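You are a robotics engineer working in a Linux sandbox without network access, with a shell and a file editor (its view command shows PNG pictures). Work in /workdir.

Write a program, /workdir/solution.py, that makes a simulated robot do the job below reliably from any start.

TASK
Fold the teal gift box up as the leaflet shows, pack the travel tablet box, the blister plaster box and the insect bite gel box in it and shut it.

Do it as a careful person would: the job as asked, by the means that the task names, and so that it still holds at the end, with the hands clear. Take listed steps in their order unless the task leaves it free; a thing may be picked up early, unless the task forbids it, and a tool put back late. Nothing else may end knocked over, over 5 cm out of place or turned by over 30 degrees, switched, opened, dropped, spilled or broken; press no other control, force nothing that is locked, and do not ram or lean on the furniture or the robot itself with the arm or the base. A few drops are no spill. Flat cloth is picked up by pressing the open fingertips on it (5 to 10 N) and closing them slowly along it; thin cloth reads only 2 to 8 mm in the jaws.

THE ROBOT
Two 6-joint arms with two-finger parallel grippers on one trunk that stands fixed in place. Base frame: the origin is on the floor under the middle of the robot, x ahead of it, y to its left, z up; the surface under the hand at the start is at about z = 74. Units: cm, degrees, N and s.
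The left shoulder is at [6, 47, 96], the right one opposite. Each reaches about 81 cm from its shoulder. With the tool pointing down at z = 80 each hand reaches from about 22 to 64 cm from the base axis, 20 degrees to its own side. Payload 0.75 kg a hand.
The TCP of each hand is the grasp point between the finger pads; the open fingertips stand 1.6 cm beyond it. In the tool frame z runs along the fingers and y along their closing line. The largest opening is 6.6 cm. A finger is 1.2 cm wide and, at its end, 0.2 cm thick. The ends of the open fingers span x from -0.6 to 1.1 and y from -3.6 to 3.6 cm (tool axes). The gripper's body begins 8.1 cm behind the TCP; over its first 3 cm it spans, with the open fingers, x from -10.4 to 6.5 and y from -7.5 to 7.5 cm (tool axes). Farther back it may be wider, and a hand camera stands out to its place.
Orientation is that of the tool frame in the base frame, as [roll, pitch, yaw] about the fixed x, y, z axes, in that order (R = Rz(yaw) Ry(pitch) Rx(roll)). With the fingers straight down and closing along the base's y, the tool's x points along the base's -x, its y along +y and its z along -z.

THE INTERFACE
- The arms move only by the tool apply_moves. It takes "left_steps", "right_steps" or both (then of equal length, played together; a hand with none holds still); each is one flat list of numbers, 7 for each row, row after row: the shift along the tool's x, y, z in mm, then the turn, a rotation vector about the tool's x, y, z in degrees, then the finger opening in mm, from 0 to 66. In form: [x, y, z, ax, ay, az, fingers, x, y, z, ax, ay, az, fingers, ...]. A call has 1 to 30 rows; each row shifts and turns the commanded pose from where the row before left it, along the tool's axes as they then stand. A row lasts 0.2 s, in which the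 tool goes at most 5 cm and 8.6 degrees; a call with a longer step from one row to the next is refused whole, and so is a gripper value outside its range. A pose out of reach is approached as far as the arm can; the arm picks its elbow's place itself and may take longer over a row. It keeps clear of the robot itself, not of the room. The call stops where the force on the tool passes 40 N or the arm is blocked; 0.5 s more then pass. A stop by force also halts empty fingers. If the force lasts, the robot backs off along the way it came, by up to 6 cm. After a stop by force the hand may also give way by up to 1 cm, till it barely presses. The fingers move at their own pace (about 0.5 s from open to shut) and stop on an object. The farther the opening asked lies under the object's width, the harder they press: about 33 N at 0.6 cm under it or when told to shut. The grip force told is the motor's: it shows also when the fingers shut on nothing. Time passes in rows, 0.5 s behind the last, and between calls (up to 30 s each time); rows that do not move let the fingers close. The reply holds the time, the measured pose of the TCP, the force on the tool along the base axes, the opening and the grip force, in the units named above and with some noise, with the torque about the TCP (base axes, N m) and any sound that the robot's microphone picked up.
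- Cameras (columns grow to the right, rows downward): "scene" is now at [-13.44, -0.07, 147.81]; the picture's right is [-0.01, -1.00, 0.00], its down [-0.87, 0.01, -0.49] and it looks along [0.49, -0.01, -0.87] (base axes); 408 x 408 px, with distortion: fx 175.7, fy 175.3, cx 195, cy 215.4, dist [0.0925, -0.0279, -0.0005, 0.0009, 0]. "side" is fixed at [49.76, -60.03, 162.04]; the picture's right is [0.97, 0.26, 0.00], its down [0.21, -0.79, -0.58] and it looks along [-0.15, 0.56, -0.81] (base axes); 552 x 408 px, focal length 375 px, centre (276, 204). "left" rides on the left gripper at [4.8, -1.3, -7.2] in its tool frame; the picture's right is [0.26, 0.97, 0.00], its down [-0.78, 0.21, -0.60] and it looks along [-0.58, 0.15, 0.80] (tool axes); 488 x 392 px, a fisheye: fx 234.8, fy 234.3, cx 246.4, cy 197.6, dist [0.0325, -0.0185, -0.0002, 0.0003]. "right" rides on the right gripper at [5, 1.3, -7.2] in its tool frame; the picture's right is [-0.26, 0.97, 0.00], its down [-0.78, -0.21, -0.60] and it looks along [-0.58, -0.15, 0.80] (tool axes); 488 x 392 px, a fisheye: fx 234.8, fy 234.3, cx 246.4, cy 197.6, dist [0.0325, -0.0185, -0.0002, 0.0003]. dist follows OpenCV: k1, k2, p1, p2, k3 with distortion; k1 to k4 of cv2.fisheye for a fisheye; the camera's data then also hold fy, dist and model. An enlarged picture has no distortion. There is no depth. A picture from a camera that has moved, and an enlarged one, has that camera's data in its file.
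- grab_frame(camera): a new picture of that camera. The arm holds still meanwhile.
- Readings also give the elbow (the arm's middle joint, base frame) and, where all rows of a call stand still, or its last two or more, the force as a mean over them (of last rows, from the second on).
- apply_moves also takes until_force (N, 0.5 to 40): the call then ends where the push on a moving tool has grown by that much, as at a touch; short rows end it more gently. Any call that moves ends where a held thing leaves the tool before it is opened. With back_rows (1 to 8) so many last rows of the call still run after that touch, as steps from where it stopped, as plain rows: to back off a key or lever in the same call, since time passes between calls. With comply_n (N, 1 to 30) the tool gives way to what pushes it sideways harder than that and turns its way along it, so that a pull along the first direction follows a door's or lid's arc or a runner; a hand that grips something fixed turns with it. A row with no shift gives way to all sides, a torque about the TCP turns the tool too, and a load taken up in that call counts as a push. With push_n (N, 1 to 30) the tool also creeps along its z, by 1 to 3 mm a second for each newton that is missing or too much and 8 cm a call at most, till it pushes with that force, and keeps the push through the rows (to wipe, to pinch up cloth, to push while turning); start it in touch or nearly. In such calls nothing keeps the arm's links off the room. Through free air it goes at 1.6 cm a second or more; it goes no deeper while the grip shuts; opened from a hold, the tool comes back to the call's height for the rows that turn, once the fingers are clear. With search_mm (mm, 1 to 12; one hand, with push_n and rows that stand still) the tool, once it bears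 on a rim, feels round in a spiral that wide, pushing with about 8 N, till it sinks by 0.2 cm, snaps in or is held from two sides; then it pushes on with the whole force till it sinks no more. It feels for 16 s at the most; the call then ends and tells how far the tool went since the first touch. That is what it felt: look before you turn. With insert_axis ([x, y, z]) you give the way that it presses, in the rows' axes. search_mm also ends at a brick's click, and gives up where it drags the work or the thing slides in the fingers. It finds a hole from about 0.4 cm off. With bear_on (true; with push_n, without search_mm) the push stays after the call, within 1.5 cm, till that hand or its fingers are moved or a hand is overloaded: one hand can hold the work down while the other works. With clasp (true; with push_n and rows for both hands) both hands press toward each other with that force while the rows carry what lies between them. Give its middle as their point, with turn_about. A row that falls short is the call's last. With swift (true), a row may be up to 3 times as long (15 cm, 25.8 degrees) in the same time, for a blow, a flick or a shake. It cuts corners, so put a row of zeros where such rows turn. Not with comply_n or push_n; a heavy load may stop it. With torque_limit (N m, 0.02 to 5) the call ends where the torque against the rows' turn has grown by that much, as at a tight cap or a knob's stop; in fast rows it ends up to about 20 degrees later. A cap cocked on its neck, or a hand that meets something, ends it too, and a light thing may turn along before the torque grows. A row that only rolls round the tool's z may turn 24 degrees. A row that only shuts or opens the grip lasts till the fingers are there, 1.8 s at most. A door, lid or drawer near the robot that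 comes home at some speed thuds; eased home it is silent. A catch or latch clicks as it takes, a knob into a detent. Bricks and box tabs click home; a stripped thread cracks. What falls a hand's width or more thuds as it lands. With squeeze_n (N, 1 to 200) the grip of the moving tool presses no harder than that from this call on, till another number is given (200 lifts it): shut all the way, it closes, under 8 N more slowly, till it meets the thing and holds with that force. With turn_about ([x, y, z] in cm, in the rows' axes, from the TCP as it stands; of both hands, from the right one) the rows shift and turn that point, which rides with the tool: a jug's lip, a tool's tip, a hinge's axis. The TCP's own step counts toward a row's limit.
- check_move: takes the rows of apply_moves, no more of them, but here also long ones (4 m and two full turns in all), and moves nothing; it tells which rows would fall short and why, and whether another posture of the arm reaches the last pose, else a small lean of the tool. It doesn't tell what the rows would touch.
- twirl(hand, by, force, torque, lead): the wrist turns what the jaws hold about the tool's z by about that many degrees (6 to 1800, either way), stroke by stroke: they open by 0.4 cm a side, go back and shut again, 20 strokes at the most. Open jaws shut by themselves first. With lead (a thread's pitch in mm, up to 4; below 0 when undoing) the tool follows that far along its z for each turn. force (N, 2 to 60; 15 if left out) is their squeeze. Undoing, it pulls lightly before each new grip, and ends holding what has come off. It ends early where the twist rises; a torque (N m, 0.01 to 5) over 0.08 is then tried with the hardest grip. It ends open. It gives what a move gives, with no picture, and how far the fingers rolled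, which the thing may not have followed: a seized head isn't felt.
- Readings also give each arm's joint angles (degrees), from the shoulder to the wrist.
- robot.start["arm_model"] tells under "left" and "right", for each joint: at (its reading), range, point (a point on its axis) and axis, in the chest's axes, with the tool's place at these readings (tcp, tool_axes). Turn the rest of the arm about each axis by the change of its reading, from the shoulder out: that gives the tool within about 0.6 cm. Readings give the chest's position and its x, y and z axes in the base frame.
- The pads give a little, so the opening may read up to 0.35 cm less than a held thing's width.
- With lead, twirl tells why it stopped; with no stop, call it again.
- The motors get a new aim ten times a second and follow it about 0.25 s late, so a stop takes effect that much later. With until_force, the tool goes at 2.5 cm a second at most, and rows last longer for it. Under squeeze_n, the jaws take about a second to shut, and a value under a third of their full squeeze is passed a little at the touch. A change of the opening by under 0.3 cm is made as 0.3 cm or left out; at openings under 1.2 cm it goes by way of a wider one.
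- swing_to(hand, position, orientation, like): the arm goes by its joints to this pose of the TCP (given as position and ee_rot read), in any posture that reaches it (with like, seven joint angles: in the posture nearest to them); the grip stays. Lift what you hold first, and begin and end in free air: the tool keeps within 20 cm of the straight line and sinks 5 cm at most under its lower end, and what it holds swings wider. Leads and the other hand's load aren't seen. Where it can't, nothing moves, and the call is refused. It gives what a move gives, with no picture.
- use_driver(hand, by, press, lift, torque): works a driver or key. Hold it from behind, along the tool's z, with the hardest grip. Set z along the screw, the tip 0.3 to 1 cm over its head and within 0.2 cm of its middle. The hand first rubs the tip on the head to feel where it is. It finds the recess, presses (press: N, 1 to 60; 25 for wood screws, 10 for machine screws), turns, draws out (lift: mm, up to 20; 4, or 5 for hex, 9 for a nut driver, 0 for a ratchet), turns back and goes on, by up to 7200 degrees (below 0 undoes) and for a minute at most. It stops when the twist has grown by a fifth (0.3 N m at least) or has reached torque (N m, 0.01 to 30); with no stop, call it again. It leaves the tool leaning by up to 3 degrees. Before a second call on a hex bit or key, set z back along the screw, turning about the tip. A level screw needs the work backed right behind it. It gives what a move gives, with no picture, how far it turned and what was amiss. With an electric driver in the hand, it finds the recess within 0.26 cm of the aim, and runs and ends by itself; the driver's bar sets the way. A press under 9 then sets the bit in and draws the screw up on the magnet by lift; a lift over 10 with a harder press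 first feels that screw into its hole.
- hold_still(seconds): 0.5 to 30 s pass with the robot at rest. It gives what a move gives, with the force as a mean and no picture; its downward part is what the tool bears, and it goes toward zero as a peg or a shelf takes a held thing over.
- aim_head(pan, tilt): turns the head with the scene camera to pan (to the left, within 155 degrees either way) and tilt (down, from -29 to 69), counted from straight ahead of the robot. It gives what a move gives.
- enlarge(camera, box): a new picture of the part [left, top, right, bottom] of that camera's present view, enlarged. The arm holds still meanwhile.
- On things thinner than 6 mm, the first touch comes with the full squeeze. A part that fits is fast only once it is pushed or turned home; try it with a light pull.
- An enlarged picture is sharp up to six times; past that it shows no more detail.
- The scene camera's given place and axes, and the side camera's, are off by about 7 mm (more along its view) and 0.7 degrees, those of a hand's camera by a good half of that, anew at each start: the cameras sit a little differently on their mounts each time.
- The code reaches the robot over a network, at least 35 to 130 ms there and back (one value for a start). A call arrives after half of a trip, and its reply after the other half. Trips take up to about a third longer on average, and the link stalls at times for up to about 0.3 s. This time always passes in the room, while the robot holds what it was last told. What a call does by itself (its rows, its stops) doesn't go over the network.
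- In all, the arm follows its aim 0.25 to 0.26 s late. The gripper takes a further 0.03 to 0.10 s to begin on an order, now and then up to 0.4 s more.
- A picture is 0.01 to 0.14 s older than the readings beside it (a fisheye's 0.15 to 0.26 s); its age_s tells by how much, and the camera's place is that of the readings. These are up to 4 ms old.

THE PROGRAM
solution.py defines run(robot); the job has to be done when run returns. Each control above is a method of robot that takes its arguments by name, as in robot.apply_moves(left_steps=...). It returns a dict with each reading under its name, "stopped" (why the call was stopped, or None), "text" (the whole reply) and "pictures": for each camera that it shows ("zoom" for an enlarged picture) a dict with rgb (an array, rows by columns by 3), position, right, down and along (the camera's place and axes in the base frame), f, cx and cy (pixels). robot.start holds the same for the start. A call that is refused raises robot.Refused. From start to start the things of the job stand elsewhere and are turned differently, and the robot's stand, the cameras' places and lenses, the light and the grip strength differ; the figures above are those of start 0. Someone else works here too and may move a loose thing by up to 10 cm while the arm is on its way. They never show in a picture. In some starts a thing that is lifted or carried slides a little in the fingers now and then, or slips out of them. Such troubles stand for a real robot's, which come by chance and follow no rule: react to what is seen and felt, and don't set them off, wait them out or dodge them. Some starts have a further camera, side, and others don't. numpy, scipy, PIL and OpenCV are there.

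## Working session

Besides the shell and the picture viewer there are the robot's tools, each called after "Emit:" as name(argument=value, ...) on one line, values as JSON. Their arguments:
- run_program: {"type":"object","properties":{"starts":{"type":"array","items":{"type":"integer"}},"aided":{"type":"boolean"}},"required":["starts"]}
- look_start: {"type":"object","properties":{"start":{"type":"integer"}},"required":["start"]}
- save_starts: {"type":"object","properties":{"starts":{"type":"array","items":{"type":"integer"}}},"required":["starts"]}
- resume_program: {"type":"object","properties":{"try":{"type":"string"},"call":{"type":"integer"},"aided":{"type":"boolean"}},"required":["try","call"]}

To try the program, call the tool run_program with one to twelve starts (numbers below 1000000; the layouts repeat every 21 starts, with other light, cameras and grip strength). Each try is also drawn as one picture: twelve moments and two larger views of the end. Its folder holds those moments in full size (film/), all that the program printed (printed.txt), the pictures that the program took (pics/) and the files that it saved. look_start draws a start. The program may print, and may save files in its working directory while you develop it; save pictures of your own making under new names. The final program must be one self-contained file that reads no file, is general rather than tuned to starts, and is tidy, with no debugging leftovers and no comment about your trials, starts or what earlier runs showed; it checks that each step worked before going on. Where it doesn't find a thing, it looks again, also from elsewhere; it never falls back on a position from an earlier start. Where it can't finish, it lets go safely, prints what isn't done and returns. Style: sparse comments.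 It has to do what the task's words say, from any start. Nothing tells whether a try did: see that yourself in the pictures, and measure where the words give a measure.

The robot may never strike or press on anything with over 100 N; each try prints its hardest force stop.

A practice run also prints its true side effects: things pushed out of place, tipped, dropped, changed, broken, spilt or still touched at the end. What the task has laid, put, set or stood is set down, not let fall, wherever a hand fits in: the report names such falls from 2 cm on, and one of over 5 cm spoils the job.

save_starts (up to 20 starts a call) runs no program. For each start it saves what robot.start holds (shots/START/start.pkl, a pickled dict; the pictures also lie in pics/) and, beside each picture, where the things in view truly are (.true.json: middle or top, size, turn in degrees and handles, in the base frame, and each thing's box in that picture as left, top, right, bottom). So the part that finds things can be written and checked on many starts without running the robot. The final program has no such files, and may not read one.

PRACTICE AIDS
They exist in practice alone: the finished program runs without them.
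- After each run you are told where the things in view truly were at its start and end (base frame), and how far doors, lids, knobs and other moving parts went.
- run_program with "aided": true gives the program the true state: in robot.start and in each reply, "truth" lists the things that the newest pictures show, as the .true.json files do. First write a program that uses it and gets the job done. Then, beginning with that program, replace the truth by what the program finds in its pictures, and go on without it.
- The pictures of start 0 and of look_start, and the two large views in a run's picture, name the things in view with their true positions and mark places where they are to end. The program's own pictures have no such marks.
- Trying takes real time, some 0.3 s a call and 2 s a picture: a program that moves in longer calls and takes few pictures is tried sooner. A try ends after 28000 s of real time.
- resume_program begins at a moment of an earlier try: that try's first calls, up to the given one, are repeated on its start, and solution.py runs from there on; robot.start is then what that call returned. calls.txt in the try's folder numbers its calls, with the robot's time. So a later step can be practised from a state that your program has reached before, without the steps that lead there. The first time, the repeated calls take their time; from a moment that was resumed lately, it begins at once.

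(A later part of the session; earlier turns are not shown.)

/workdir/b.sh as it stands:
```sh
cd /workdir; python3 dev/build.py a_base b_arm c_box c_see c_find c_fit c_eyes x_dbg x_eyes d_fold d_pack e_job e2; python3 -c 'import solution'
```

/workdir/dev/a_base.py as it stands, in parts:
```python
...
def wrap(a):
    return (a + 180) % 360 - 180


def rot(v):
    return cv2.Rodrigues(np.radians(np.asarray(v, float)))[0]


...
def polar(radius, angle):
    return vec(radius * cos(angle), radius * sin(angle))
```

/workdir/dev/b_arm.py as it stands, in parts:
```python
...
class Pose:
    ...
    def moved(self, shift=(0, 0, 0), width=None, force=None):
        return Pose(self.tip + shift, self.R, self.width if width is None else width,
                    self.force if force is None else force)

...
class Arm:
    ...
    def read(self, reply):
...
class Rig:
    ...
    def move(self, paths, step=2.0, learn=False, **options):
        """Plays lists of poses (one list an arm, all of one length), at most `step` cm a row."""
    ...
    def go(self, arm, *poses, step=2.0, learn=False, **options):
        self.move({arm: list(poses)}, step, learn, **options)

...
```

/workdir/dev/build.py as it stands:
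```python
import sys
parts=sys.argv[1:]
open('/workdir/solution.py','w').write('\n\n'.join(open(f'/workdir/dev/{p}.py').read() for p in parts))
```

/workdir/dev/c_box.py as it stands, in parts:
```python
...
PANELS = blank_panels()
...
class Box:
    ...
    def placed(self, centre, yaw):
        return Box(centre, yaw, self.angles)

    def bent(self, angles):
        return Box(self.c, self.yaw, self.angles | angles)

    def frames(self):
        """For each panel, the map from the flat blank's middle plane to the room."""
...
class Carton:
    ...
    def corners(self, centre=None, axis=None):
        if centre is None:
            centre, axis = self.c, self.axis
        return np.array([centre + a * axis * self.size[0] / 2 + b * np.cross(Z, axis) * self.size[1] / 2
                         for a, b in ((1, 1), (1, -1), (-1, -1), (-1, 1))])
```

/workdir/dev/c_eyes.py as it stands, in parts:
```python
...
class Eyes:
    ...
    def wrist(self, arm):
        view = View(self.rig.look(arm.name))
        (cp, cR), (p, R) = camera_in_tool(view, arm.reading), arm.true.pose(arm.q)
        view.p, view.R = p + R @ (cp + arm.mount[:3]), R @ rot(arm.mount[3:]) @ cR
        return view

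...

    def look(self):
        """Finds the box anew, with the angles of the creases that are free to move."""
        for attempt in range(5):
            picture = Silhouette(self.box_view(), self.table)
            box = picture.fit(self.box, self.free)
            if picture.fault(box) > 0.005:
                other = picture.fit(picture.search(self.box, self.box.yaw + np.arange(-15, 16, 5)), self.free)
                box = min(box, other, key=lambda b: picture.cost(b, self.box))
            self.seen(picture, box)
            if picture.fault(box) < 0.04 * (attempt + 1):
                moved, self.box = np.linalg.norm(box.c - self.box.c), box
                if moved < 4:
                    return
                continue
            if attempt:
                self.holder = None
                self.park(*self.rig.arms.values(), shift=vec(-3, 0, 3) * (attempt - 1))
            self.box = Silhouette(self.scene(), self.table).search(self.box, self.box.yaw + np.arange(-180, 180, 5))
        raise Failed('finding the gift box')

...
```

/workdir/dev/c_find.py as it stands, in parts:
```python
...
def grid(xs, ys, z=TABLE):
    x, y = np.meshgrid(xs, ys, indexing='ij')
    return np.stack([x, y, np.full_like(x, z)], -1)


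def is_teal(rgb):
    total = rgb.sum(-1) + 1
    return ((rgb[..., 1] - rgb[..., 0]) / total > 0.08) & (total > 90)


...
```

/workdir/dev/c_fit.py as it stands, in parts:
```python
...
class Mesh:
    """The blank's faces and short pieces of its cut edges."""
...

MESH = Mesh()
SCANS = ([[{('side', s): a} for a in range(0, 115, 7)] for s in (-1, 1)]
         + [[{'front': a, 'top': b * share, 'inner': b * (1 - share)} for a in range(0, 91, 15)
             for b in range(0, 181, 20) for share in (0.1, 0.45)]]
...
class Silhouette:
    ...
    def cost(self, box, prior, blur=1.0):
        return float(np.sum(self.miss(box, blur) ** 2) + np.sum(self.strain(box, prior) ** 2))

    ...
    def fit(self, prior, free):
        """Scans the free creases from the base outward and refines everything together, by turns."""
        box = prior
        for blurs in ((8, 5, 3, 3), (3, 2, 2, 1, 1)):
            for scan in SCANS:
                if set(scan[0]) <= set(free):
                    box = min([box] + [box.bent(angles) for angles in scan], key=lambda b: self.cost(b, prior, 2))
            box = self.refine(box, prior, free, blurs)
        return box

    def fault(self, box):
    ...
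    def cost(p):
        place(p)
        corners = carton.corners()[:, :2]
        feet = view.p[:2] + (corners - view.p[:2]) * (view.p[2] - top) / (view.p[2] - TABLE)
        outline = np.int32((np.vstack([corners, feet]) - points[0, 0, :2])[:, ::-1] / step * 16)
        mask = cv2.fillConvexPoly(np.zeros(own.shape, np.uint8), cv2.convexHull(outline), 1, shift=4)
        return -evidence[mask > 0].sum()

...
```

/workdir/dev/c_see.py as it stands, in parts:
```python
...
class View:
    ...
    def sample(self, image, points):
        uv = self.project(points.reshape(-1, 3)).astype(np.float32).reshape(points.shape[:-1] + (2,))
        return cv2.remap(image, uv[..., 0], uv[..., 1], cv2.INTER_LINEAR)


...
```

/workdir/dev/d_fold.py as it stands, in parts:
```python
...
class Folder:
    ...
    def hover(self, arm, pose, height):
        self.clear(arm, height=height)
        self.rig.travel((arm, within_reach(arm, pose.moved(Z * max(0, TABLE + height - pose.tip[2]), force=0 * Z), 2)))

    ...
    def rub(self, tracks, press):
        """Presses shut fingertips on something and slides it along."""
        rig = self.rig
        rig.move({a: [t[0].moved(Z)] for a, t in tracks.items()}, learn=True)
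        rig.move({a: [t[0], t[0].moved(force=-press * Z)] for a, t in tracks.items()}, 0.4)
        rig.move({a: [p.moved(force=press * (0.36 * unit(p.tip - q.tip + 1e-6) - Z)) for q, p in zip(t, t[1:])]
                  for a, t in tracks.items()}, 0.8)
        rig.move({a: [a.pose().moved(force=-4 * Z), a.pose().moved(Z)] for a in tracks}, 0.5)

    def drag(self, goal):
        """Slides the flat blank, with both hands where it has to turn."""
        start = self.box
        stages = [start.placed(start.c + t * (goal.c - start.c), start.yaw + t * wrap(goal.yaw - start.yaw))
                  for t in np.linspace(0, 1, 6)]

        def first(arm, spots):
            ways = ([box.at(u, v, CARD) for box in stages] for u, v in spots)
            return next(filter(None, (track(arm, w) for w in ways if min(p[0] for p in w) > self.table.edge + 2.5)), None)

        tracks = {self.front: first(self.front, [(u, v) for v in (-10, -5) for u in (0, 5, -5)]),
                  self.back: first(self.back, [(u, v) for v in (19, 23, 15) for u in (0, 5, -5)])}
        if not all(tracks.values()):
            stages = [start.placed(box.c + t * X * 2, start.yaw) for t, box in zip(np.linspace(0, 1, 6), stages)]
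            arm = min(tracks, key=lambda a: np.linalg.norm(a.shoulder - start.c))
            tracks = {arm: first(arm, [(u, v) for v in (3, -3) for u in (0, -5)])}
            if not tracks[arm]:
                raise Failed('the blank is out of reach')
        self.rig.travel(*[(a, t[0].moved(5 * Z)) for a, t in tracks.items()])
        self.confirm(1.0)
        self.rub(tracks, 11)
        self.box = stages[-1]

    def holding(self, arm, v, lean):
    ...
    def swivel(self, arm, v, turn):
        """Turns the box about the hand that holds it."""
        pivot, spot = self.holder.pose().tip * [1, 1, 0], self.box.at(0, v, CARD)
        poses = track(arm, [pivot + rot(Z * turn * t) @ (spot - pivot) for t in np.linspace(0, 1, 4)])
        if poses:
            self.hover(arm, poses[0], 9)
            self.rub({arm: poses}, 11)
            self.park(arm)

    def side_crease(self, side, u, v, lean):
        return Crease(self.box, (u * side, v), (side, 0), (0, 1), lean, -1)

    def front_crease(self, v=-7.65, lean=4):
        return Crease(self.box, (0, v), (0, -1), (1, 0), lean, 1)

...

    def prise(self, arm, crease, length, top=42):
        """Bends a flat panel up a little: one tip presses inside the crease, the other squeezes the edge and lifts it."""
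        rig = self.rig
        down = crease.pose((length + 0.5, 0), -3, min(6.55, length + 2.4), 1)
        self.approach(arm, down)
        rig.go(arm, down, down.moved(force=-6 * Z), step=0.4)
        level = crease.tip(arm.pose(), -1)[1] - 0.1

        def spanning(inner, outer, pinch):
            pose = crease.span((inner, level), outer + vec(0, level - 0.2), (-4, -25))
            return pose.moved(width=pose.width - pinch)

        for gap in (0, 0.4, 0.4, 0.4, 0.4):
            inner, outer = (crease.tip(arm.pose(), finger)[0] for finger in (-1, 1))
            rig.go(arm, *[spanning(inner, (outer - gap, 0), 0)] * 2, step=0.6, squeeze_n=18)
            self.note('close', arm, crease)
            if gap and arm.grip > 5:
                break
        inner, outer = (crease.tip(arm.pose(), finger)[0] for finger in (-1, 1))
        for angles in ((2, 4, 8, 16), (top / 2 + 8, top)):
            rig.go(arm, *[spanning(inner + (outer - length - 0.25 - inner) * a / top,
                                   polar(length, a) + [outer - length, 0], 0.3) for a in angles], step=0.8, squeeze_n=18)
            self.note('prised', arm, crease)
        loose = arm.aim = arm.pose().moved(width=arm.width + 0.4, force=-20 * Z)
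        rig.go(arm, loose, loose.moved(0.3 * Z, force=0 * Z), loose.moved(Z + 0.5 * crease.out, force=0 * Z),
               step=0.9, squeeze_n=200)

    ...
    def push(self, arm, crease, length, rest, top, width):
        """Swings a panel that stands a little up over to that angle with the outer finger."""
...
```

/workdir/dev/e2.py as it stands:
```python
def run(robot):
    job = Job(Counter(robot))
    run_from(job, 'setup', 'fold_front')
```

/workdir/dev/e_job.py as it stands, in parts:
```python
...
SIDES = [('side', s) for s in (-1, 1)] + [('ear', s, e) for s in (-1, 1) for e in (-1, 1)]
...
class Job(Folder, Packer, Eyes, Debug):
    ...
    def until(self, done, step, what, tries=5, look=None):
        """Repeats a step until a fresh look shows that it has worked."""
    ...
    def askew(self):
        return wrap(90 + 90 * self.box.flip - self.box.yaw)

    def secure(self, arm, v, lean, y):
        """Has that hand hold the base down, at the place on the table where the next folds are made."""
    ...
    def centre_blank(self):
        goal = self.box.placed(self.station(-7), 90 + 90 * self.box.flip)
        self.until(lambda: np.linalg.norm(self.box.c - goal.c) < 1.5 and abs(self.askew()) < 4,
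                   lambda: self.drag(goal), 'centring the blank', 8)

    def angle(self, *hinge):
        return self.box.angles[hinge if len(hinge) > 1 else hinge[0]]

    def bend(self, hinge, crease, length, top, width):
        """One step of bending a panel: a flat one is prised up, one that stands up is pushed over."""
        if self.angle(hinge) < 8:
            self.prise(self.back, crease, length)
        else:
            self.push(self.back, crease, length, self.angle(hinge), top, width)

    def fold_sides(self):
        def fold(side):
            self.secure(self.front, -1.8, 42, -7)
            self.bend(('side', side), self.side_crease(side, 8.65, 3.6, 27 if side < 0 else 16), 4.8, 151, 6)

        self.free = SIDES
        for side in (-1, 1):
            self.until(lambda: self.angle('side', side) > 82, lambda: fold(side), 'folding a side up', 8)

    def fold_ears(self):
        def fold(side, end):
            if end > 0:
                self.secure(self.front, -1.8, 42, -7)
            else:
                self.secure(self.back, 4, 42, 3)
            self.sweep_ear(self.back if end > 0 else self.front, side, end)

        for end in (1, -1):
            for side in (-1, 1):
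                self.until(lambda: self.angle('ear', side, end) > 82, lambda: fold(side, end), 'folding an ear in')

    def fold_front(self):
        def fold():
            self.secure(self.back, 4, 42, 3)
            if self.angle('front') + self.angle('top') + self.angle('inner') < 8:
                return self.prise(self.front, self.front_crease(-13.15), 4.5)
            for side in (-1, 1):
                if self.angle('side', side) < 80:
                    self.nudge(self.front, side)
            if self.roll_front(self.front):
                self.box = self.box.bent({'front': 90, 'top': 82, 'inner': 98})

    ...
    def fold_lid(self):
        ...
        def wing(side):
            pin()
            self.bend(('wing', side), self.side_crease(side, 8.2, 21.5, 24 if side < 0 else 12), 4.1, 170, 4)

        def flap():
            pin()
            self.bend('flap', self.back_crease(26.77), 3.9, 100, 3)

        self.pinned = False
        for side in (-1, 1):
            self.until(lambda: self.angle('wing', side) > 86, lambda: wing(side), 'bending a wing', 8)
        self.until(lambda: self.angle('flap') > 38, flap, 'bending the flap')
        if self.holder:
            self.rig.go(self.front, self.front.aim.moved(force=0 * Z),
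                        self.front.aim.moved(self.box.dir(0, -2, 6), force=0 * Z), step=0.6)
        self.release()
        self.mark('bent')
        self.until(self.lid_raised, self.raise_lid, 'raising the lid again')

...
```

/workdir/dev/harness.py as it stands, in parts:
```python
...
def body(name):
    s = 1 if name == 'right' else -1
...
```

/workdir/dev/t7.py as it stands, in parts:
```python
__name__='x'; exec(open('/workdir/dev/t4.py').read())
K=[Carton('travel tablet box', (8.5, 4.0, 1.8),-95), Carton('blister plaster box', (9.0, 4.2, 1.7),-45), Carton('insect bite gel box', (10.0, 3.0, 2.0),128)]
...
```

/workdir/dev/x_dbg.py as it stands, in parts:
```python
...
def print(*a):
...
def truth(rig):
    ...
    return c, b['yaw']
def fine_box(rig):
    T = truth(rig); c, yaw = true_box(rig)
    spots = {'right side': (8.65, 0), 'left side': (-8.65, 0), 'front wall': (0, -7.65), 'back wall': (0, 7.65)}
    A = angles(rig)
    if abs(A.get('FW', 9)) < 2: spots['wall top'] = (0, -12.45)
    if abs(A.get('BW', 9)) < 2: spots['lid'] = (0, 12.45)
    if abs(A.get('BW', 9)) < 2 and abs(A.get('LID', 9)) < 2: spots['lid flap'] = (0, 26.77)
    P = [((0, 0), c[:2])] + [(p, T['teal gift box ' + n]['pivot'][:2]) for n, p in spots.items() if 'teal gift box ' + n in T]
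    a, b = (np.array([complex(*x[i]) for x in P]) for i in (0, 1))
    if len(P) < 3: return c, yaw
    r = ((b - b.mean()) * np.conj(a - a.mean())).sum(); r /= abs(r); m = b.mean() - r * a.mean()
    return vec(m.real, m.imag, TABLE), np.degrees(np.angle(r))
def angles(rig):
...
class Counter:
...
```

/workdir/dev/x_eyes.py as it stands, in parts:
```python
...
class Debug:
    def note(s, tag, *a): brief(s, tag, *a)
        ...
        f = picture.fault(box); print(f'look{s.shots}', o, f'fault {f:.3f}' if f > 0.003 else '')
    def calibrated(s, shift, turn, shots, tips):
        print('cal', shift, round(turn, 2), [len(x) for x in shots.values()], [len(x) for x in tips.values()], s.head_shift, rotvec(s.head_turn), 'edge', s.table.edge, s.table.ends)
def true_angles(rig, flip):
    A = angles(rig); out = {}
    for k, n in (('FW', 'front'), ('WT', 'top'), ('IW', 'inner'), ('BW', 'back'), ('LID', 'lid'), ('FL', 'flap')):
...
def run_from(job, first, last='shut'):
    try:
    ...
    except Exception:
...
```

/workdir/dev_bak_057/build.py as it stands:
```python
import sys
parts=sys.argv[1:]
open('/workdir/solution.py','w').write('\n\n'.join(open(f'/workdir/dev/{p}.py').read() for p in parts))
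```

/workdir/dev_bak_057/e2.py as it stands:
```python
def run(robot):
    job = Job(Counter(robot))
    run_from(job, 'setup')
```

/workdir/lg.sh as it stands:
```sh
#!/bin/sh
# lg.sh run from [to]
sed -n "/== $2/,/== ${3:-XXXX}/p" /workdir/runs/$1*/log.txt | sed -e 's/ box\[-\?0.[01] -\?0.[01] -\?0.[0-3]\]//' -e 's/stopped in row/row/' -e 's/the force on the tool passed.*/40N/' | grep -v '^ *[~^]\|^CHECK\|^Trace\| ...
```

```bash
cd /workdir; cat > /tmp/ed.py <<'E'
def sub(p, a, b, n=1):
    p='/workdir/dev/'+p+'.py'; s=open(p).read()
    assert s.count(a)>=1, ('missing', a[:70])
    assert n==0 or s.count(a)==n, ('count', s.count(a), a[:70])
    open(p,'w').write(s.replace(a,b))
def between(p, a, b, new):
    p='/workdir/dev/'+p+'.py'; s=open(p).read()
    i=s.index(a); j=s.index(b,i) if b else len(s)
    open(p,'w').write(s[:i]+new+s[j:])
def main(body):
    open('/workdir/dev/e2.py','w').write('def run(robot):\n'+''.join('    '+l+'\n' for l in body.strip().split('\n')))
E
cp /tmp/ed.py dev/ed.py; cat > /tmp/p.py <<'E'
from ed import *
sub('d_fold','''            rig.go(arm, *[spanning(inner + (outer - length - 0.25 - inner) * a / top,
                                   polar(length, a) + [outer - length, 0], 0.3) for a in angles], step=0.8, squeeze_n=18)''',
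'''            rig.go(arm, *[spanning(inner + a / 150, polar(length, a) + [outer - length, 0], 0.6) for a in angles],
                   step=0.8, squeeze_n=18)''')
sub('d_fold','def prise(self, arm, crease, length, top=42):','def prise(self, arm, crease, length, top):')
sub('d_fold','''        for angles in ((2, 4, 8, 16), (top / 2 + 8, top)):''','''        for angles in ((0, 0, 0, 3, 8, 16), (top / 2 + 8, top)):''')
sub('d_fold','force=press * (0.36 * unit','force=press * (0.45 * unit')
sub('d_fold','''        stages = [start.placed(start.c + t * (goal.c - start.c), start.yaw + t * wrap(goal.yaw - start.yaw))
''','''        stages = [start.placed(start.c + 1.1 * t * (goal.c - start.c), start.yaw + 1.3 * t * wrap(goal.yaw - start.yaw))
''')
sub('d_fold','self.rub(tracks, 11)','self.rub(tracks, 14)')
sub('d_fold','''        self.box = stages[-1]
''','''        self.box = stages[4]
''')
sub('d_fold','''            self.hover(arm, poses[0], 9)
            self.rub({arm: poses}, 11)
''','''            self.hover(arm, poses[0], 9)
            firm = self.holder.aim
            self.rig.go(self.holder, firm.moved(force=-9 * Z), step=0.6)
            self.rub({arm: poses}, 16)
            self.rig.go(self.holder, firm, step=0.6)
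''')
sub('d_fold','rot(Z * turn * t)','rot(Z * (turn + np.sign(turn)) * t)')
between('e_job','    def bend(','    def fold_ears','''    def bend(self, hinge, crease, length, top, width):
        """One step of bending a panel: a flat one is prised up, one that stands up is pushed over."""
        if self.angle(hinge) < 7:
            self.prise(self.back, crease, length, 35 if hinge in FAR else 42)
        else:
            self.push(self.back, crease, length, self.angle(hinge), top, width)

    def fold_sides(self):
        def fold(side):
            self.secure(self.front, -1.8, 42, -7)
            self.bend(('side', side), self.side_crease(side, 8.65, 3.6, 28 if side < 0 else 16), 4.8, 151, 6)

        self.free = SIDES
        for side in (-1, 1):
            self.until(lambda: self.angle('side', side) > 82, lambda: fold(side), 'folding a side up', 8,
                       lambda: self.look(('side', side)))

''')
sub('e_job',"self.prise(self.front, self.front_crease(-13.15), 4.5)","self.prise(self.front, self.front_crease(-13.15), 4.5, 42)")
sub('e_job',"lambda: wing(side), 'bending a wing', 8)","lambda: wing(side), 'bending a wing', 8,\n                       lambda: self.look(('wing', side)))")
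sub('e_job',"abs(self.askew()) < 4,","abs(self.askew()) < 3,")
sub('c_fit','''                    box = min([box] + [box.bent(angles) for angles in scan], key=lambda b: self.cost(b, prior, 2))
''','''                    box = min([box] + [box.bent(angles) for angles in scan
                                       if all((a > 42) == (prior.angles[h] > 42) for h, a in angles.items() if h in FAR)],
                              key=lambda b: self.cost(b, prior, 2))
''')
sub('c_fit','''MESH = Mesh()
''','''MESH = Mesh()
FAR = [('side', -1), ('wing', -1)]
''')
sub('c_eyes','''    def look(self):
        """Finds the box anew, with the angles of the creases that are free to move."""
''','''    def stands_up(self, hinge):
        """To the head a far panel has the same outline upright as flat; the holding hand sees which it is."""
        view, (R, p) = self.wrist(self.front), self.box.bent({hinge: 75}).frames()[hinge]
        middle = np.mean(PANELS[hinge][2], 0)
        rgb = view.sample(view.rgb, grid(middle[0] - np.linspace(0.3, 1.3, 6), middle[1] + np.linspace(-2, 4, 25), 0) @ R.T + p)
        teal = is_teal(rgb)
        self.note('stands %d of %d' % (teal.sum(), (teal | (rgb.max(-1) > 70)).sum()))
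        return teal.sum() > 0.6 * (teal | (rgb.max(-1) > 70)).sum()

    def look(self, bent=None):
        """Finds the box anew, with the angles of the creases that are free to move."""
        if bent in FAR and self.holder is self.front:
            self.box = self.box.bent({bent: 85 if self.stands_up(bent) else 10})
''')
sub('x_dbg','''def fine_box(rig):
''','''def fine_box(rig):
    c, yaw = fine_box0(rig); e = getattr(rig, 'err0', (0 * Z, 0)); return c - e[0], yaw - e[1]
def fine_box0(rig):
''')
sub('x_eyes','''    def calibrated(s, shift, turn, shots, tips):
''','''    def calibrated(s, shift, turn, shots, tips):
        if 'teal gift box' in truth(s.rig):
            c, yaw = fine_box0(s.rig); s.rig.err0 = c - s.box.c, wrap(yaw - s.box.yaw); print('err0', *s.rig.err0)
''')
main('''job = Job(Counter(robot))
run_from(job, 'setup', 'fold_front')''')
E
cd dev; cp /tmp/p.py p_tmp.py; python3 p_tmp.py; cd ..; sh b.sh
```

```text
(no output)
```

Emit:
run_program(starts=[0,4,10,11], aided=true)

```text
start 0: the program ran to its end; ended at 425 s after 235 calls; force stops 0; side effects: travel box is still touched; picture: runs/060_start0/film.png
truly, at the start (base frame, cm): teal gift box middle [38.7, 1.0, 74.1], turned 152.0 degrees; travel tablet box middle [56.6, 23.7, 74.9], turned -24.0 degrees; teal gift box inside top [38.7, 0.9, 74.3], turned 152.0 degrees; blister plaster box middle [52.3, 39.0, 74.8], turned 78.0 degrees; insect bite gel box middle [39.5, -39.9, 75.0], turned -15.0 degrees; teal gift box back wall middle [34.1, -7.9, 74.1], turned to -0.0 degrees (shut 90.0, open 0.0); teal gift box lid middle [29.6, -16.3, 74.1], turned to -0.0 degrees (shut 90.0, open 0.0); teal gift box left back ear middle [43.9, -13.0, 74.1], turned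 to 0.0 degrees (shut 90.0, open 0.0); teal gift box right front ear middle [33.7, 15.2, 74.1], turned to -0.0 degrees (shut 90.0, open 0.0); teal gift box right back ear middle [24.3, -2.7, 74.1], turned to 0.0 degrees (shut 90.0, open 0.0); teal gift box left lid wing middle [38.3, -21.3, 74.1], turned to 0.0 degrees (shut 90.0, open 0.0); teal gift box right lid wing middle [20.6, -11.9, 74.1], turned to 0.0 degrees (shut 90.0, open 0.0); teal gift box left side middle [48.5, -4.1, 74.1], turned to 0.0 degrees (shut 90.0, open 0.0); teal gift box inner wall middle [46.0, 14.8, 74.1], turned to -0.0 degrees (shut 90.0, open 0.0); teal gift box right side middle [28.9, 6.2, 74.1], turned to 0.0 degrees (shut 90.0, open 0.0); teal gift box wall top middle [44.7, 12.4, 74.1], turned to -0.0 degrees (shut 90.0, open 0.0)
truly, at the end (base frame, cm): teal gift box middle [41.7, -6.2, 74.1], turned 175.0 degrees; travel tablet box middle [60.1, 30.1, 74.9], turned 0.0 degrees; teal gift box inside top [41.7, -6.4, 74.3], turned 175.0 degrees; blister plaster box middle [52.3, 39.0, 74.8], turned 78.0 degrees; insect bite gel box middle [50.2, -44.0, 75.0], turned 0.0 degrees; teal gift box front wall middle [42.6, 3.8, 74.2], turned to 0.0 degrees (shut 90.0, open 0.0); teal gift box left side middle [50.5, -7.0, 76.6], turned to 86.7 degrees (shut 90.0, open 0.0); teal gift box wall top middle [42.9, 6.5, 74.2], turned to 0.1 degrees (shut 90.0, open 0.0); teal gift box left front ear middle [52.3, 2.9, 76.5], turned to -17.7 degrees (shut 90.0, open 0.0); teal gift box right side middle [30.7, -5.2, 74.2], turned to 0.0 degrees (shut 90.0, open 0.0); teal gift box inner wall middle [43.1, 9.2, 74.2], turned to -0.0 degrees (shut 90.0, open 0.0); teal gift box back wall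 middle [40.8, -16.3, 74.2], turned to 0.0 degrees (shut 90.0, open 0.0); teal gift box right front ear middle [31.6, 5.0, 74.2], turned to 0.0 degrees (shut 90.0, open 0.0); teal gift box left back ear middle [50.4, -17.0, 76.5], turned to -17.7 degrees (shut 90.0, open 0.0); teal gift box right back ear middle [29.8, -15.2, 74.2], turned to 0.0 degrees (shut 90.0, open 0.0); teal gift box lid middle [39.9, -25.8, 74.2], turned to -0.0 degrees (shut 90.0, open 0.0)
truly, parts that move: teal gift box back wall turns from 90 (shut) to 0 (open) degrees: -0 at the start, -0 to 0.1 on the way, 0 at the end; teal gift box lid turns from 90 (shut) to 0 (open) degrees: -0 at the start, -0.1 to -0 on the way, -0 at the end; teal gift box left back ear turns from 90 (shut) to 0 (open) degrees: 0 at the start, -39.1 to 0 on the way, -17.7 at the end; teal gift box right front ear turns from 90 (shut) to 0 (open) degrees: -0 at the start, -0 to -0 on the way, 0 at the end; teal gift box right back ear turns from 90 (shut) to 0 (open) degrees: 0 at the start, 0 to 0 on the way, 0 at the end; teal gift box left lid wing turns from 90 (shut) to 0 (open) degrees: 0 at the start, 0 to 0.1 on the way, 0.1 at the end; teal gift box right lid wing turns from 90 (shut) to 0 (open) degrees: 0 at the start, 0 to 0 on the way, 0 at the end; teal gift box left side turns from 90 (shut) to 0 (open) degrees: 0 at the start, 0 to 149.7 on the way, 86.7 at the end
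fold_sides <run_path>.Failed: folding a side up
{'FW': 0, 'WT': 0, 'IW': 0, 'BW': 0, 'LID': 0, 'FL': 0, 's-': -5, 'e--': 12, 'e-+': 16, 'w-': 0, 's+': -2, 'e+-': 1, 'e++': 2, 'w+': 0, 'T': 0} calls 235

start 4: the program ran to its end; ended at 504 s after 291 calls; force stops 0; side effects: travel box is still touched; picture: runs/060_start4/film.png
truly, at the start (base frame, cm): teal gift box middle [48.9, 2.4, 74.1], turned 177.0 degrees; travel tablet box middle [44.0, 29.1, 74.9], turned 67.0 degrees; teal gift box inside top [48.9, 2.3, 74.3], turned 177.0 degrees; blister plaster box middle [67.9, 20.1, 74.8], turned 62.0 degrees; insect bite gel box middle [49.2, -40.9, 75.0], turned -48.0 degrees; teal gift box right lid wing middle [38.0, -17.0, 74.1], turned to 0.0 degrees (shut 90.0, open 0.0); teal gift box right back ear middle [37.5, -7.1, 74.1], turned to 0.0 degrees (shut 90.0, open 0.0); teal gift box lid middle [48.0, -17.2, 74.1], turned to 0.0 degrees (shut 90.0, open 0.0); teal gift box back wall middle [48.5, -7.6, 74.1], turned to -0.0 degrees (shut 90.0, open 0.0); teal gift box right side middle [37.9, 3.0, 74.1], turned to 0.0 degrees (shut 90.0, open 0.0); teal gift box right front ear middle [38.4, 13.2, 74.1], turned to -0.0 degrees (shut 90.0, open 0.0); teal gift box lid flap middle [47.6, -26.3, 74.1], turned to 0.0 degrees (shut 90.0, open 0.0); teal gift box left lid wing middle [58.1, -17.9, 74.1], turned to 0.0 degrees (shut 90.0, open 0.0); teal gift box left back ear middle [59.5, -8.1, 74.1], turned to 0.0 degrees (shut 90.0, open 0.0); teal gift box front wall middle [49.4, 12.5, 74.1], turned to -0.0 degrees (shut 90.0, open 0.0); teal gift box wall top middle [49.5, 15.2, 74.1], turned to -0.0 degrees (shut 90.0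, open 0.0)
truly, at the end (base frame, cm): teal gift box middle [44.0, -8.3, 74.1], turned 173.0 degrees; travel tablet box middle [44.3, 32.2, 74.9], turned 0.0 degrees; teal gift box inside top [43.9, -8.4, 74.3], turned 173.0 degrees; blister plaster box middle [56.7, 32.3, 74.8], turned 0.0 degrees; insect bite gel box middle [50.1, -43.9, 75.0], turned 0.0 degrees; teal gift box front wall middle [45.1, 1.7, 74.2], turned to 0.0 degrees (shut 90.0, open 0.0); teal gift box left side middle [52.7, -9.3, 76.6], turned to 85.7 degrees (shut 90.0, open 0.0); teal gift box wall top middle [45.4, 4.5, 74.2], turned to 0.0 degrees (shut 90.0, open 0.0); teal gift box left front ear middle [54.8, 0.6, 76.5], turned to -19.4 degrees (shut 90.0, open 0.0); teal gift box inner wall middle [45.7, 7.1, 74.2], turned to -0.0 degrees (shut 90.0, open 0.0); teal gift box right side middle [33.0, -7.0, 74.2], turned to 0.0 degrees (shut 90.0, open 0.0); teal gift box right front ear middle [34.1, 3.2, 74.2], turned to 0.0 degrees (shut 90.0, open 0.0); teal gift box back wall middle [42.8, -18.3, 74.1], turned to -0.0 degrees (shut 90.0, open 0.0); teal gift box left back ear middle [52.5, -19.2, 76.5], turned to -19.4 degrees (shut 90.0, open 0.0); teal gift box right back ear middle [31.9, -17.0, 74.2], turned to 0.0 degrees (shut 90.0, open 0.0); teal gift box lid middle [41.7, -27.8, 74.1], turned to -0.0 degrees (shut 90.0, open 0.0)
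truly, parts that move: teal gift box right lid wing turns from 90 (shut) to 0 (open) degrees: 0 at the start, 0 to 0 on the way, 0 at the end; teal gift box right back ear turns from 90 (shut) to 0 (open) degrees: 0 at the start, 0 to 0 on the way, 0 at the end; teal gift box lid turns from 90 (shut) to 0 (open) degrees: 0 at the start, 0 to 0 on the way, -0 at the end; teal gift box back wall turns from 90 (shut) to 0 (open) degrees: -0 at the start, -0 to -0 on the way, -0 at the end; teal gift box right side turns from 90 (shut) to 0 (open) degrees: 0 at the start, 0 to 0 on the way, 0 at the end; teal gift box right front ear turns from 90 (shut) to 0 (open) degrees: -0 at the start, -0 to -0 on the way, 0 at the end; teal gift box lid flap turns from 90 (shut) to 0 (open) degrees: 0 at the start, 0 to 0 on the way, 0 at the end; teal gift box left lid wing turns from 90 (shut) to 0 (open) degrees: 0 at the start, 0 to 0.1 on the way, 0.1 at the end
fold_sides <run_path>.Failed: folding a side up
{'FW': 0, 'WT': 0, 'IW': 0, 'BW': 0, 'LID': 0, 'FL': 0, 's-': 0, 'e--': 12, 'e-+': 19, 'w-': 0, 's+': -2, 'e+-': 2, 'e++': 5, 'w+': 0, 'T': 0} calls 291

start 10: the program ran to its end; ended at 449 s after 251 calls; force stops 0; side effects: travel box is still touched; picture: runs/060_start10/film.png
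truly, at the start (base frame, cm): teal gift box middle [48.0, -17.0, 74.1], turned -4.0 degrees; travel tablet box middle [30.6, 6.5, 74.9], turned -72.0 degrees; teal gift box inside top [48.0, -16.9, 74.3], turned -4.0 degrees; blister plaster box middle [54.8, 25.5, 74.8], turned -36.0 degrees; insect bite gel box middle [42.1, -48.4, 75.0], turned -82.0 degrees; teal gift box inner wall middle [47.0, -32.5, 74.1], turned to 0.0 degrees (shut 90.0, open 0.0); teal gift box wall top middle [47.2, -29.8, 74.1], turned to -0.0 degrees (shut 90.0, open 0.0); teal gift box front wall middle [47.3, -27.1, 74.1], turned to -0.0 degrees (shut 90.0, open 0.0); teal gift box left front ear middle [36.3, -26.5, 74.1], turned to -0.0 degrees (shut 90.0, open 0.0); teal gift box right front ear middle [58.4, -28.0, 74.1], turned to -0.0 degrees (shut 90.0, open 0.0); teal gift box left side middle [37.0, -16.3, 74.1], turned to 0.0 degrees (shut 90.0, open 0.0); teal gift box right side middle [59.1, -17.8, 74.1], turned to 0.0 degrees (shut 90.0, open 0.0); teal gift box left lid wing middle [39.3, 3.5, 74.1], turned to 0.0 degrees (shut 90.0, open 0.0); teal gift box left back ear middle [37.7, -6.3, 74.1], turned to 0.0 degrees (shut 90.0, open 0.0); teal gift box back wall middle [48.7, -7.0, 74.1], turned to -0.0 degrees (shut 90.0, open 0.0); teal gift box lid middle [49.3, 2.5, 74.1], turned to 0.0 degrees (shut 90.0, open 0.0)
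truly, at the end (base frame, cm): teal gift box middle [43.3, 6.4, 74.1], turned 2.0 degrees; travel tablet box middle [50.4, 43.8, 74.9], turned 0.0 degrees; teal gift box inside top [43.3, 6.6, 74.3], turned 2.0 degrees; blister plaster box middle [64.3, 35.8, 74.8], turned 0.0 degrees; insect bite gel box middle [42.1, -48.4, 75.0], turned -82.0 degrees; teal gift box front wall middle [43.7, -3.7, 74.2], turned to 0.0 degrees (shut 90.0, open 0.0); teal gift box right side middle [52.0, 6.7, 76.6], turned to 88.5 degrees (shut 90.0, open 0.0); teal gift box wall top middle [43.8, -6.4, 74.2], turned to 0.1 degrees (shut 90.0, open 0.0); teal gift box left side middle [32.3, 6.0, 74.2], turned to 0.0 degrees (shut 90.0, open 0.0); teal gift box right front ear middle [53.9, -3.0, 76.5], turned to -32.4 degrees (shut 90.0, open 0.0); teal gift box inner wall middle [43.9, -9.1, 74.2], turned to -0.0 degrees (shut 90.0, open 0.0); teal gift box back wall middle [43.0, 16.5, 74.2], turned to 0.0 degrees (shut 90.0, open 0.0); teal gift box left front ear middle [32.6, -4.2, 74.2], turned to 0.0 degrees (shut 90.0, open 0.0); teal gift box right back ear middle [53.1, 16.4, 76.5], turned to -31.1 degrees (shut 90.0, open 0.0); teal gift box left back ear middle [31.9, 16.0, 74.2], turned to 0.0 degrees (shut 90.0, open 0.0); teal gift box lid middle [42.6, 26.0, 74.2], turned to -0.0 degrees (shut 90.0, open 0.0)
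truly, parts that move: teal gift box inner wall turns from 90 (shut) to 0 (open) degrees: 0 at the start, 0 to 0 on the way, -0 at the end; teal gift box wall top turns from 90 (shut) to 0 (open) degrees: -0 at the start, -0 to 0.1 on the way, 0.1 at the end; teal gift box front wall turns from 90 (shut) to 0 (open) degrees: -0 at the start, -0 to -0 on the way, 0 at the end; teal gift box left front ear turns from 90 (shut) to 0 (open) degrees: -0 at the start, -0 to -0 on the way, 0 at the end; teal gift box right front ear turns from 90 (shut) to 0 (open) degrees: -0 at the start, -65.8 to -0 on the way, -32.4 at the end; teal gift box left side turns from 90 (shut) to 0 (open) degrees: 0 at the start, 0 to 0 on the way, 0 at the end; teal gift box right side turns from 90 (shut) to 0 (open) degrees: 0 at the start, 0 to 158.1 on the way, 88.5 at the end; teal gift box left lid wing turns from 90 (shut) to 0 (open) degrees: 0 at the start, 0 to 0.1 on the way, 0.1 at the end
fold_sides <run_path>.Failed: folding a side up
{'FW': 0, 'WT': 0, 'IW': 0, 'BW': 0, 'LID': 0, 'FL': 0, 's-': -6, 'e--': 29, 'e-+': 29, 'w-': 0, 's+': -2, 'e+-': -1, 'e++': 2, 'w+': 0, 'T': 0} calls 251

start 11: the program ran to its end; ended at 459 s after 255 calls; force stops 0; side effects: travel box is still touched; picture: runs/060_start11/film.png
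truly, at the start (base frame, cm): teal gift box middle [44.7, 2.2, 74.1], turned 150.0 degrees; travel tablet box middle [41.5, 29.5, 74.9], turned -120.0 degrees; teal gift box inside top [44.6, 2.1, 74.3], turned 150.0 degrees; blister plaster box middle [56.2, 25.4, 74.8], turned 54.0 degrees; insect bite gel box middle [48.9, -33.2, 75.0], turned 56.0 degrees; teal gift box right front ear middle [40.2, 16.6, 74.1], turned to -0.0 degrees (shut 90.0, open 0.0); teal gift box right side middle [35.1, 7.7, 74.1], turned to 0.0 degrees (shut 90.0, open 0.0); teal gift box right lid wing middle [26.0, -10.1, 74.1], turned to 0.0 degrees (shut 90.0, open 0.0); teal gift box right back ear middle [30.1, -1.0, 74.1], turned to 0.0 degrees (shut 90.0, open 0.0); teal gift box lid middle [34.9, -14.8, 74.1], turned to -0.0 degrees (shut 90.0, open 0.0); teal gift box back wall middle [39.7, -6.5, 74.1], turned to -0.0 degrees (shut 90.0, open 0.0); teal gift box front wall middle [49.7, 11.0, 74.1], turned to -0.0 degrees (shut 90.0, open 0.0); teal gift box lid flap middle [30.4, -22.7, 74.1], turned to 0.0 degrees (shut 90.0, open 0.0); teal gift box wall top middle [51.0, 13.3, 74.1], turned to -0.0 degrees (shut 90.0, open 0.0); teal gift box inner wall middle [52.4, 15.7, 74.1], turned to -0.0 degrees (shut 90.0, open 0.0); teal gift box left lid wing middle [43.4, -20.1, 74.1], turned to 0.0 degrees (shut 90.0, open 0.0)
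truly, at the end (base frame, cm): teal gift box middle [42.5, -6.2, 74.1], turned 175.0 degrees; travel tablet box middle [40.8, 30.0, 74.9], turned -180.0 degrees; teal gift box inside top [42.4, -6.3, 74.3], turned 175.0 degrees; blister plaster box middle [56.4, 30.2, 74.8], turned 0.0 degrees; insect bite gel box middle [52.4, -43.9, 75.0], turned 0.0 degrees; teal gift box front wall middle [43.3, 3.9, 74.2], turned to 0.0 degrees (shut 90.0, open 0.0); teal gift box left side middle [51.1, -6.9, 76.6], turned to 88.4 degrees (shut 90.0, open 0.0); teal gift box wall top middle [43.6, 6.6, 74.2], turned to 0.1 degrees (shut 90.0, open 0.0); teal gift box left front ear middle [53.5, 2.7, 76.5], turned to -32.5 degrees (shut 90.0, open 0.0); teal gift box right side middle [31.4, -5.2, 74.2], turned to 0.0 degrees (shut 90.0, open 0.0); teal gift box inner wall middle [43.8, 9.3, 74.2], turned to -0.0 degrees (shut 90.0, open 0.0); teal gift box back wall middle [41.6, -16.2, 74.2], turned to 0.0 degrees (shut 90.0, open 0.0); teal gift box right front ear middle [32.3, 5.0, 74.2], turned to 0.0 degrees (shut 90.0, open 0.0); teal gift box left back ear middle [51.7, -16.6, 76.5], turned to -31.6 degrees (shut 90.0, open 0.0); teal gift box right back ear middle [30.6, -15.2, 74.2], turned to 0.0 degrees (shut 90.0, open 0.0); teal gift box lid middle [40.8, -25.7, 74.2], turned to -0.0 degrees (shut 90.0, open 0.0)
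truly, parts that move: teal gift box right front ear turns from 90 (shut) to 0 (open) degrees: -0 at the start, -0 to -0 on the way, 0 at the end; teal gift box right side turns from 90 (shut) to 0 (open) degrees: 0 at the start, 0 to 0 on the way, 0 at the end; teal gift box right lid wing turns from 90 (shut) to 0 (open) degrees: 0 at the start, 0 to 0.1 on the way, 0.1 at the end; teal gift box right back ear turns from 90 (shut) to 0 (open) degrees: 0 at the start, 0 to 0 on the way, 0 at the end; teal gift box lid turns from 90 (shut) to 0 (open) degrees: -0 at the start, -0 to -0 on the way, -0 at the end; teal gift box back wall turns from 90 (shut) to 0 (open) degrees: -0 at the start, -0 to -0 on the way, 0 at the end; teal gift box front wall turns from 90 (shut) to 0 (open) degrees: -0 at the start, -0 to -0 on the way, 0 at the end; teal gift box lid flap turns from 90 (shut) to 0 (open) degrees: 0 at the start, 0 to 0 on the way, 0 at the end
fold_sides <run_path>.Failed: folding a side up
{'FW': 0, 'WT': 0, 'IW': 0, 'BW': 0, 'LID': 0, 'FL': 0, 's-': -6, 'e--': 28, 'e-+': 29, 'w-': 0, 's+': -1, 'e+-': 0, 'e++': 2, 'w+': 0, 'T': 0} calls 255
```

```bash
cd /workdir; ./lg.sh 060_start0 centre_blank | head -32; for s in 4 10 11; do ./lg.sh 060_start$s centre_blank | grep -v "^close\|^bear" | head -16; done; ls runs/060_start0/pics | tail -30 | tr '\n' ' '
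```

```text
== centre_blank
look6  mv[-0.8 0.0 -1.3] 
== fold_sides
look7 e--=-5/0 
close     (-1.28,0.36)(5.30,0.10) w=6.44 g=0 F=[22 12  6]
close     (-1.28,0.33)(4.93,0.12) w=6.07 g=1 F=[23 12  6]
close     (-1.02,0.37)(4.93,0.17) w=5.82 g=5 F=[24 13  5]
close     (-0.87,0.34)(4.89,0.16) w=5.63 g=7 F=[-9 -7 13]
prised   LS=15 box[0.1 0.1 -1.4] (-0.43,0.35)(4.74,1.36) w=5.13 g=8 F=[19  8  7]
prised   LS=2 box[0.1 0.1 -1.4] (-0.40,0.40)(3.85,2.65) w=4.67 g=0 F=[14  5  6]
stands 0 of 52  box[0.1 0.1 -1.5]
look8 s-=2 e--=-5/0 mv[0.2 0.1 -1.2] 
close     (-1.44,0.35)(5.23,0.08) w=6.53 g=0 F=[18 10  7]
close    LS=2 (-1.45,0.33)(4.88,0.12) w=6.19 g=2 F=[24 14  5]
close     box[0.1 0.1 -1.4] (-1.18,0.38)(4.88,0.19) w=5.93 g=5 F=[25 13  5]
close     box[0.1 0.1 -1.4] (-0.97,0.36)(4.91,0.18) w=5.75 g=7 F=[-9 -9 14]
prised   LS=16 box[0.1 0.1 -1.6] (-0.57,0.38)(4.70,1.36) w=5.22 g=8 F=[23 11  6]
prised   LS=4 box[0.2 0.1 -2.1] (-0.46,0.42)(3.82,2.65) w=4.69 g=0 F=[11  2  4]
stands 0 of 63  box[0.2 0.1 -2.1]
look9 s-=4 mv[0.3 0.1 -1.8] 
close     (-1.42,0.36)(5.25,0.10) w=6.53 g=0 F=[21 11  6]
close     (-1.44,0.36)(4.89,0.15) w=6.19 g=2 F=[24 13  6]
close     (-1.31,0.38)(4.88,0.19) w=6.05 g=7 F=[25 13  6]
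prised   LS=18 box[0.0 0.0 -1.3] (-0.94,0.39)(4.69,1.40) w=5.57 g=7 F=[20 10  8]
prised   LS=6 box[0.0 0.1 -1.4] (-0.76,0.42)(3.81,2.65) w=4.95 g=0 F=[14  4  6]
stands 0 of 72  box[0.0 0.1 -1.4]
look10 s-=7 mv[0.2 0.0 -1.0] 
close     (-1.35,0.42)(5.27,0.18) w=6.49 g=0 F=[20 11  8]
close     (-1.40,0.37)(4.88,0.16) w=6.14 g=2 F=[16 10  7]
close     box[-0.1 0.0 -1.0] (-1.20,0.36)(4.85,0.16) w=5.91 g=7 F=[26 12  6]
prised   LS=21 box[0.0 0.1 -1.3] (-0.74,0.40)(4.68,1.42) w=5.38 g=8 F=[20 10  7]
prised   LS=34 box[0.0 0.1 -1.5] (-0.42,0.43)(4.08,2.73) w=4.92 g=6 F=[17  4  3]
== centre_blank
look6  mv[-0.1 1.1 -2.1] 
== fold_sides
prised   LS=15 box[0.1 0.1 -1.0] (-1.14,0.39)(4.64,1.42) w=5.73 g=10 F=[20  9  5]
prised   LS=32 box[0.2 0.1 -1.5] (-0.87,0.44)(4.00,2.77) w=5.26 g=5 F=[18  6  4]
stands 0 of 6 LS=10 box[0.2 0.2 -1.5]
look8  mv[0.4 0.1 -1.6] 
feel 0.03 
pushed   LS=136 lbe=-2 lfe=-2 box[0.1 0.2 -1.7] (-8.39,3.12)(-2.19,2.67) w=6.08 g=2 F=[21  9  1]
stands 0 of 15 LS=86 lbe=-19 lfe=-19 box[0.1 0.2 -1.7]
look9 s-=0/86 e--=0/-19 e-+=18/-19 e++=4/0 mv[0.3 0.2 -1.9] 
look10 s-=0/86 e--=0/-19 e-+=19/-19 e++=5/0 mv[-0.6 -0.2 3.8] 
prised    (-1.52,0.38)(2.19,1.30) w=3.68 g=0 F=[13  6  8]
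prised   LS=92 (-1.53,0.56)(1.51,2.78) w=3.62 g=0 F=[ 8 10  3]
stands 0 of 26 LS=86
look11 s-=-0/86 e--=0/-19 e-+=18/-19 e++=5/0 
== centre_blank
look6  ERR[-0.3 0.1 -0.3] mv[-0.3 2.5 2.7] 
== fold_sides
look7  ERR[-0.3 0.2 -0.1] 
prised   RS=15 (-1.23,0.41)(4.66,1.40) w=5.83 g=8 F=[19 -7  7]
prised   RS=32 (-0.93,0.46)(4.08,2.73) w=5.37 g=6 F=[18 -7  4]
stands 0 of 7 RS=10
look8  ERR[-0.3 0.1 -0.5] mv[0.1 0.1 1.3] 
feel -0.05  box[-0.3 0.1 -0.5]
pushed   RS=136 rbe=-2 rfe=-2 box[-0.0 0.3 1.3] (-8.53,3.24)(-2.29,2.74) w=6.13 g=1 F=[16 -5  0]
stands 0 of 4 RS=88 rbe=-31 rfe=-32 box[-0.0 0.3 1.4]
look9 s-=-6/88 e--=23/-32 e-+=28/-31 ERR[-0.3 0.2 -0.4] mv[0.3 0.1 1.8] 
look10 s-=-6/88 e--=25/-32 e-+=29/-31 ERR[-0.3 0.1 -0.3] mv[-0.5 -0.2 -4.1] 
prised    box[-0.3 0.1 -0.3] (-1.68,0.41)(2.29,1.37) w=3.94 g=0 F=[15 -8  6]
prised   RS=94 box[-0.3 0.1 -0.2] (-1.61,0.52)(1.41,2.63) w=3.54 g=0 F=[ 4 -9  5]
stands 0 of 65 RS=88 box[-0.3 0.1 -0.2]
== centre_blank
look6  mv[-0.3 0.1 -2.3] 
== fold_sides
prised   LS=15 box[0.2 0.1 -1.3] (-0.96,0.35)(4.83,1.33) w=5.74 g=8 F=[21  9  5]
prised   LS=32 box[0.2 0.1 -1.3] (-0.64,0.40)(4.23,2.72) w=5.26 g=6 F=[18  6  2]
stands 0 of 67 LS=11 box[0.2 0.1 -1.4]
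look8  mv[0.2 0.1 -1.3] 
feel -0.05 
pushed   LS=136 lbe=-2 lfe=-2 box[0.2 0.1 -1.6] (-8.21,3.11)(-1.99,2.66) w=6.1 g=3 F=[20 10 -2]
stands 0 of 75 LS=88 lbe=-32 lfe=-33 box[0.2 0.1 -1.6]
look9 s-=-6/88 e--=28/-33 e-+=29/-32 mv[0.2 0.1 -1.5] 
prised    (-1.67,0.36)(2.38,1.29) w=4.01 g=0 F=[18 10  6]
prised   LS=92 (-2.14,0.31)(1.38,2.40) w=3.95 g=0 F=[12  2  1]
stands 0 of 88 LS=88
look10 s-=-5/88 e--=28/-33 e-+=29/-32 
prised    (-1.33,0.41)(2.65,1.35) w=3.95 g=0 F=[16  8  8]
150_left.json 150_left.png 151_zoom.json 151_zoom.png 166_left.json 166_left.png 167_zoom.json 167_zoom.png 182_left.json 182_left.png 183_zoom.json 183_zoom.png 196_zoom.json 196_zoom.png 218_left.json 218_left.png 219_zoom.json 219_zoom.png 237_left.json 237_left.png 238_zoom.json 238_zoom.png 254_left.json 254_left.png 255_zoom.json 255_zoom.png 273_left.json 273_left.png 274_zoom.json 274_zoom.png 
```

```bash
cd /workdir; python3 - <<'E'
import cv2,numpy as np,glob
ims=[]
for s in (4,10,11):
    f=sorted(glob.glob(f'runs/060_start{s}/pics/*_left.png' if s!=10 else f'runs/060_start{s}/pics/*_right.png'))
    ims.append([cv2.imread(x) for x in (f[-8],f[-7])])
cv2.imwrite('v/a.png',np.vstack([np.hstack([i[k] for i in ims]) for k in (0,1)]))
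E
```

```text
(no output)
```

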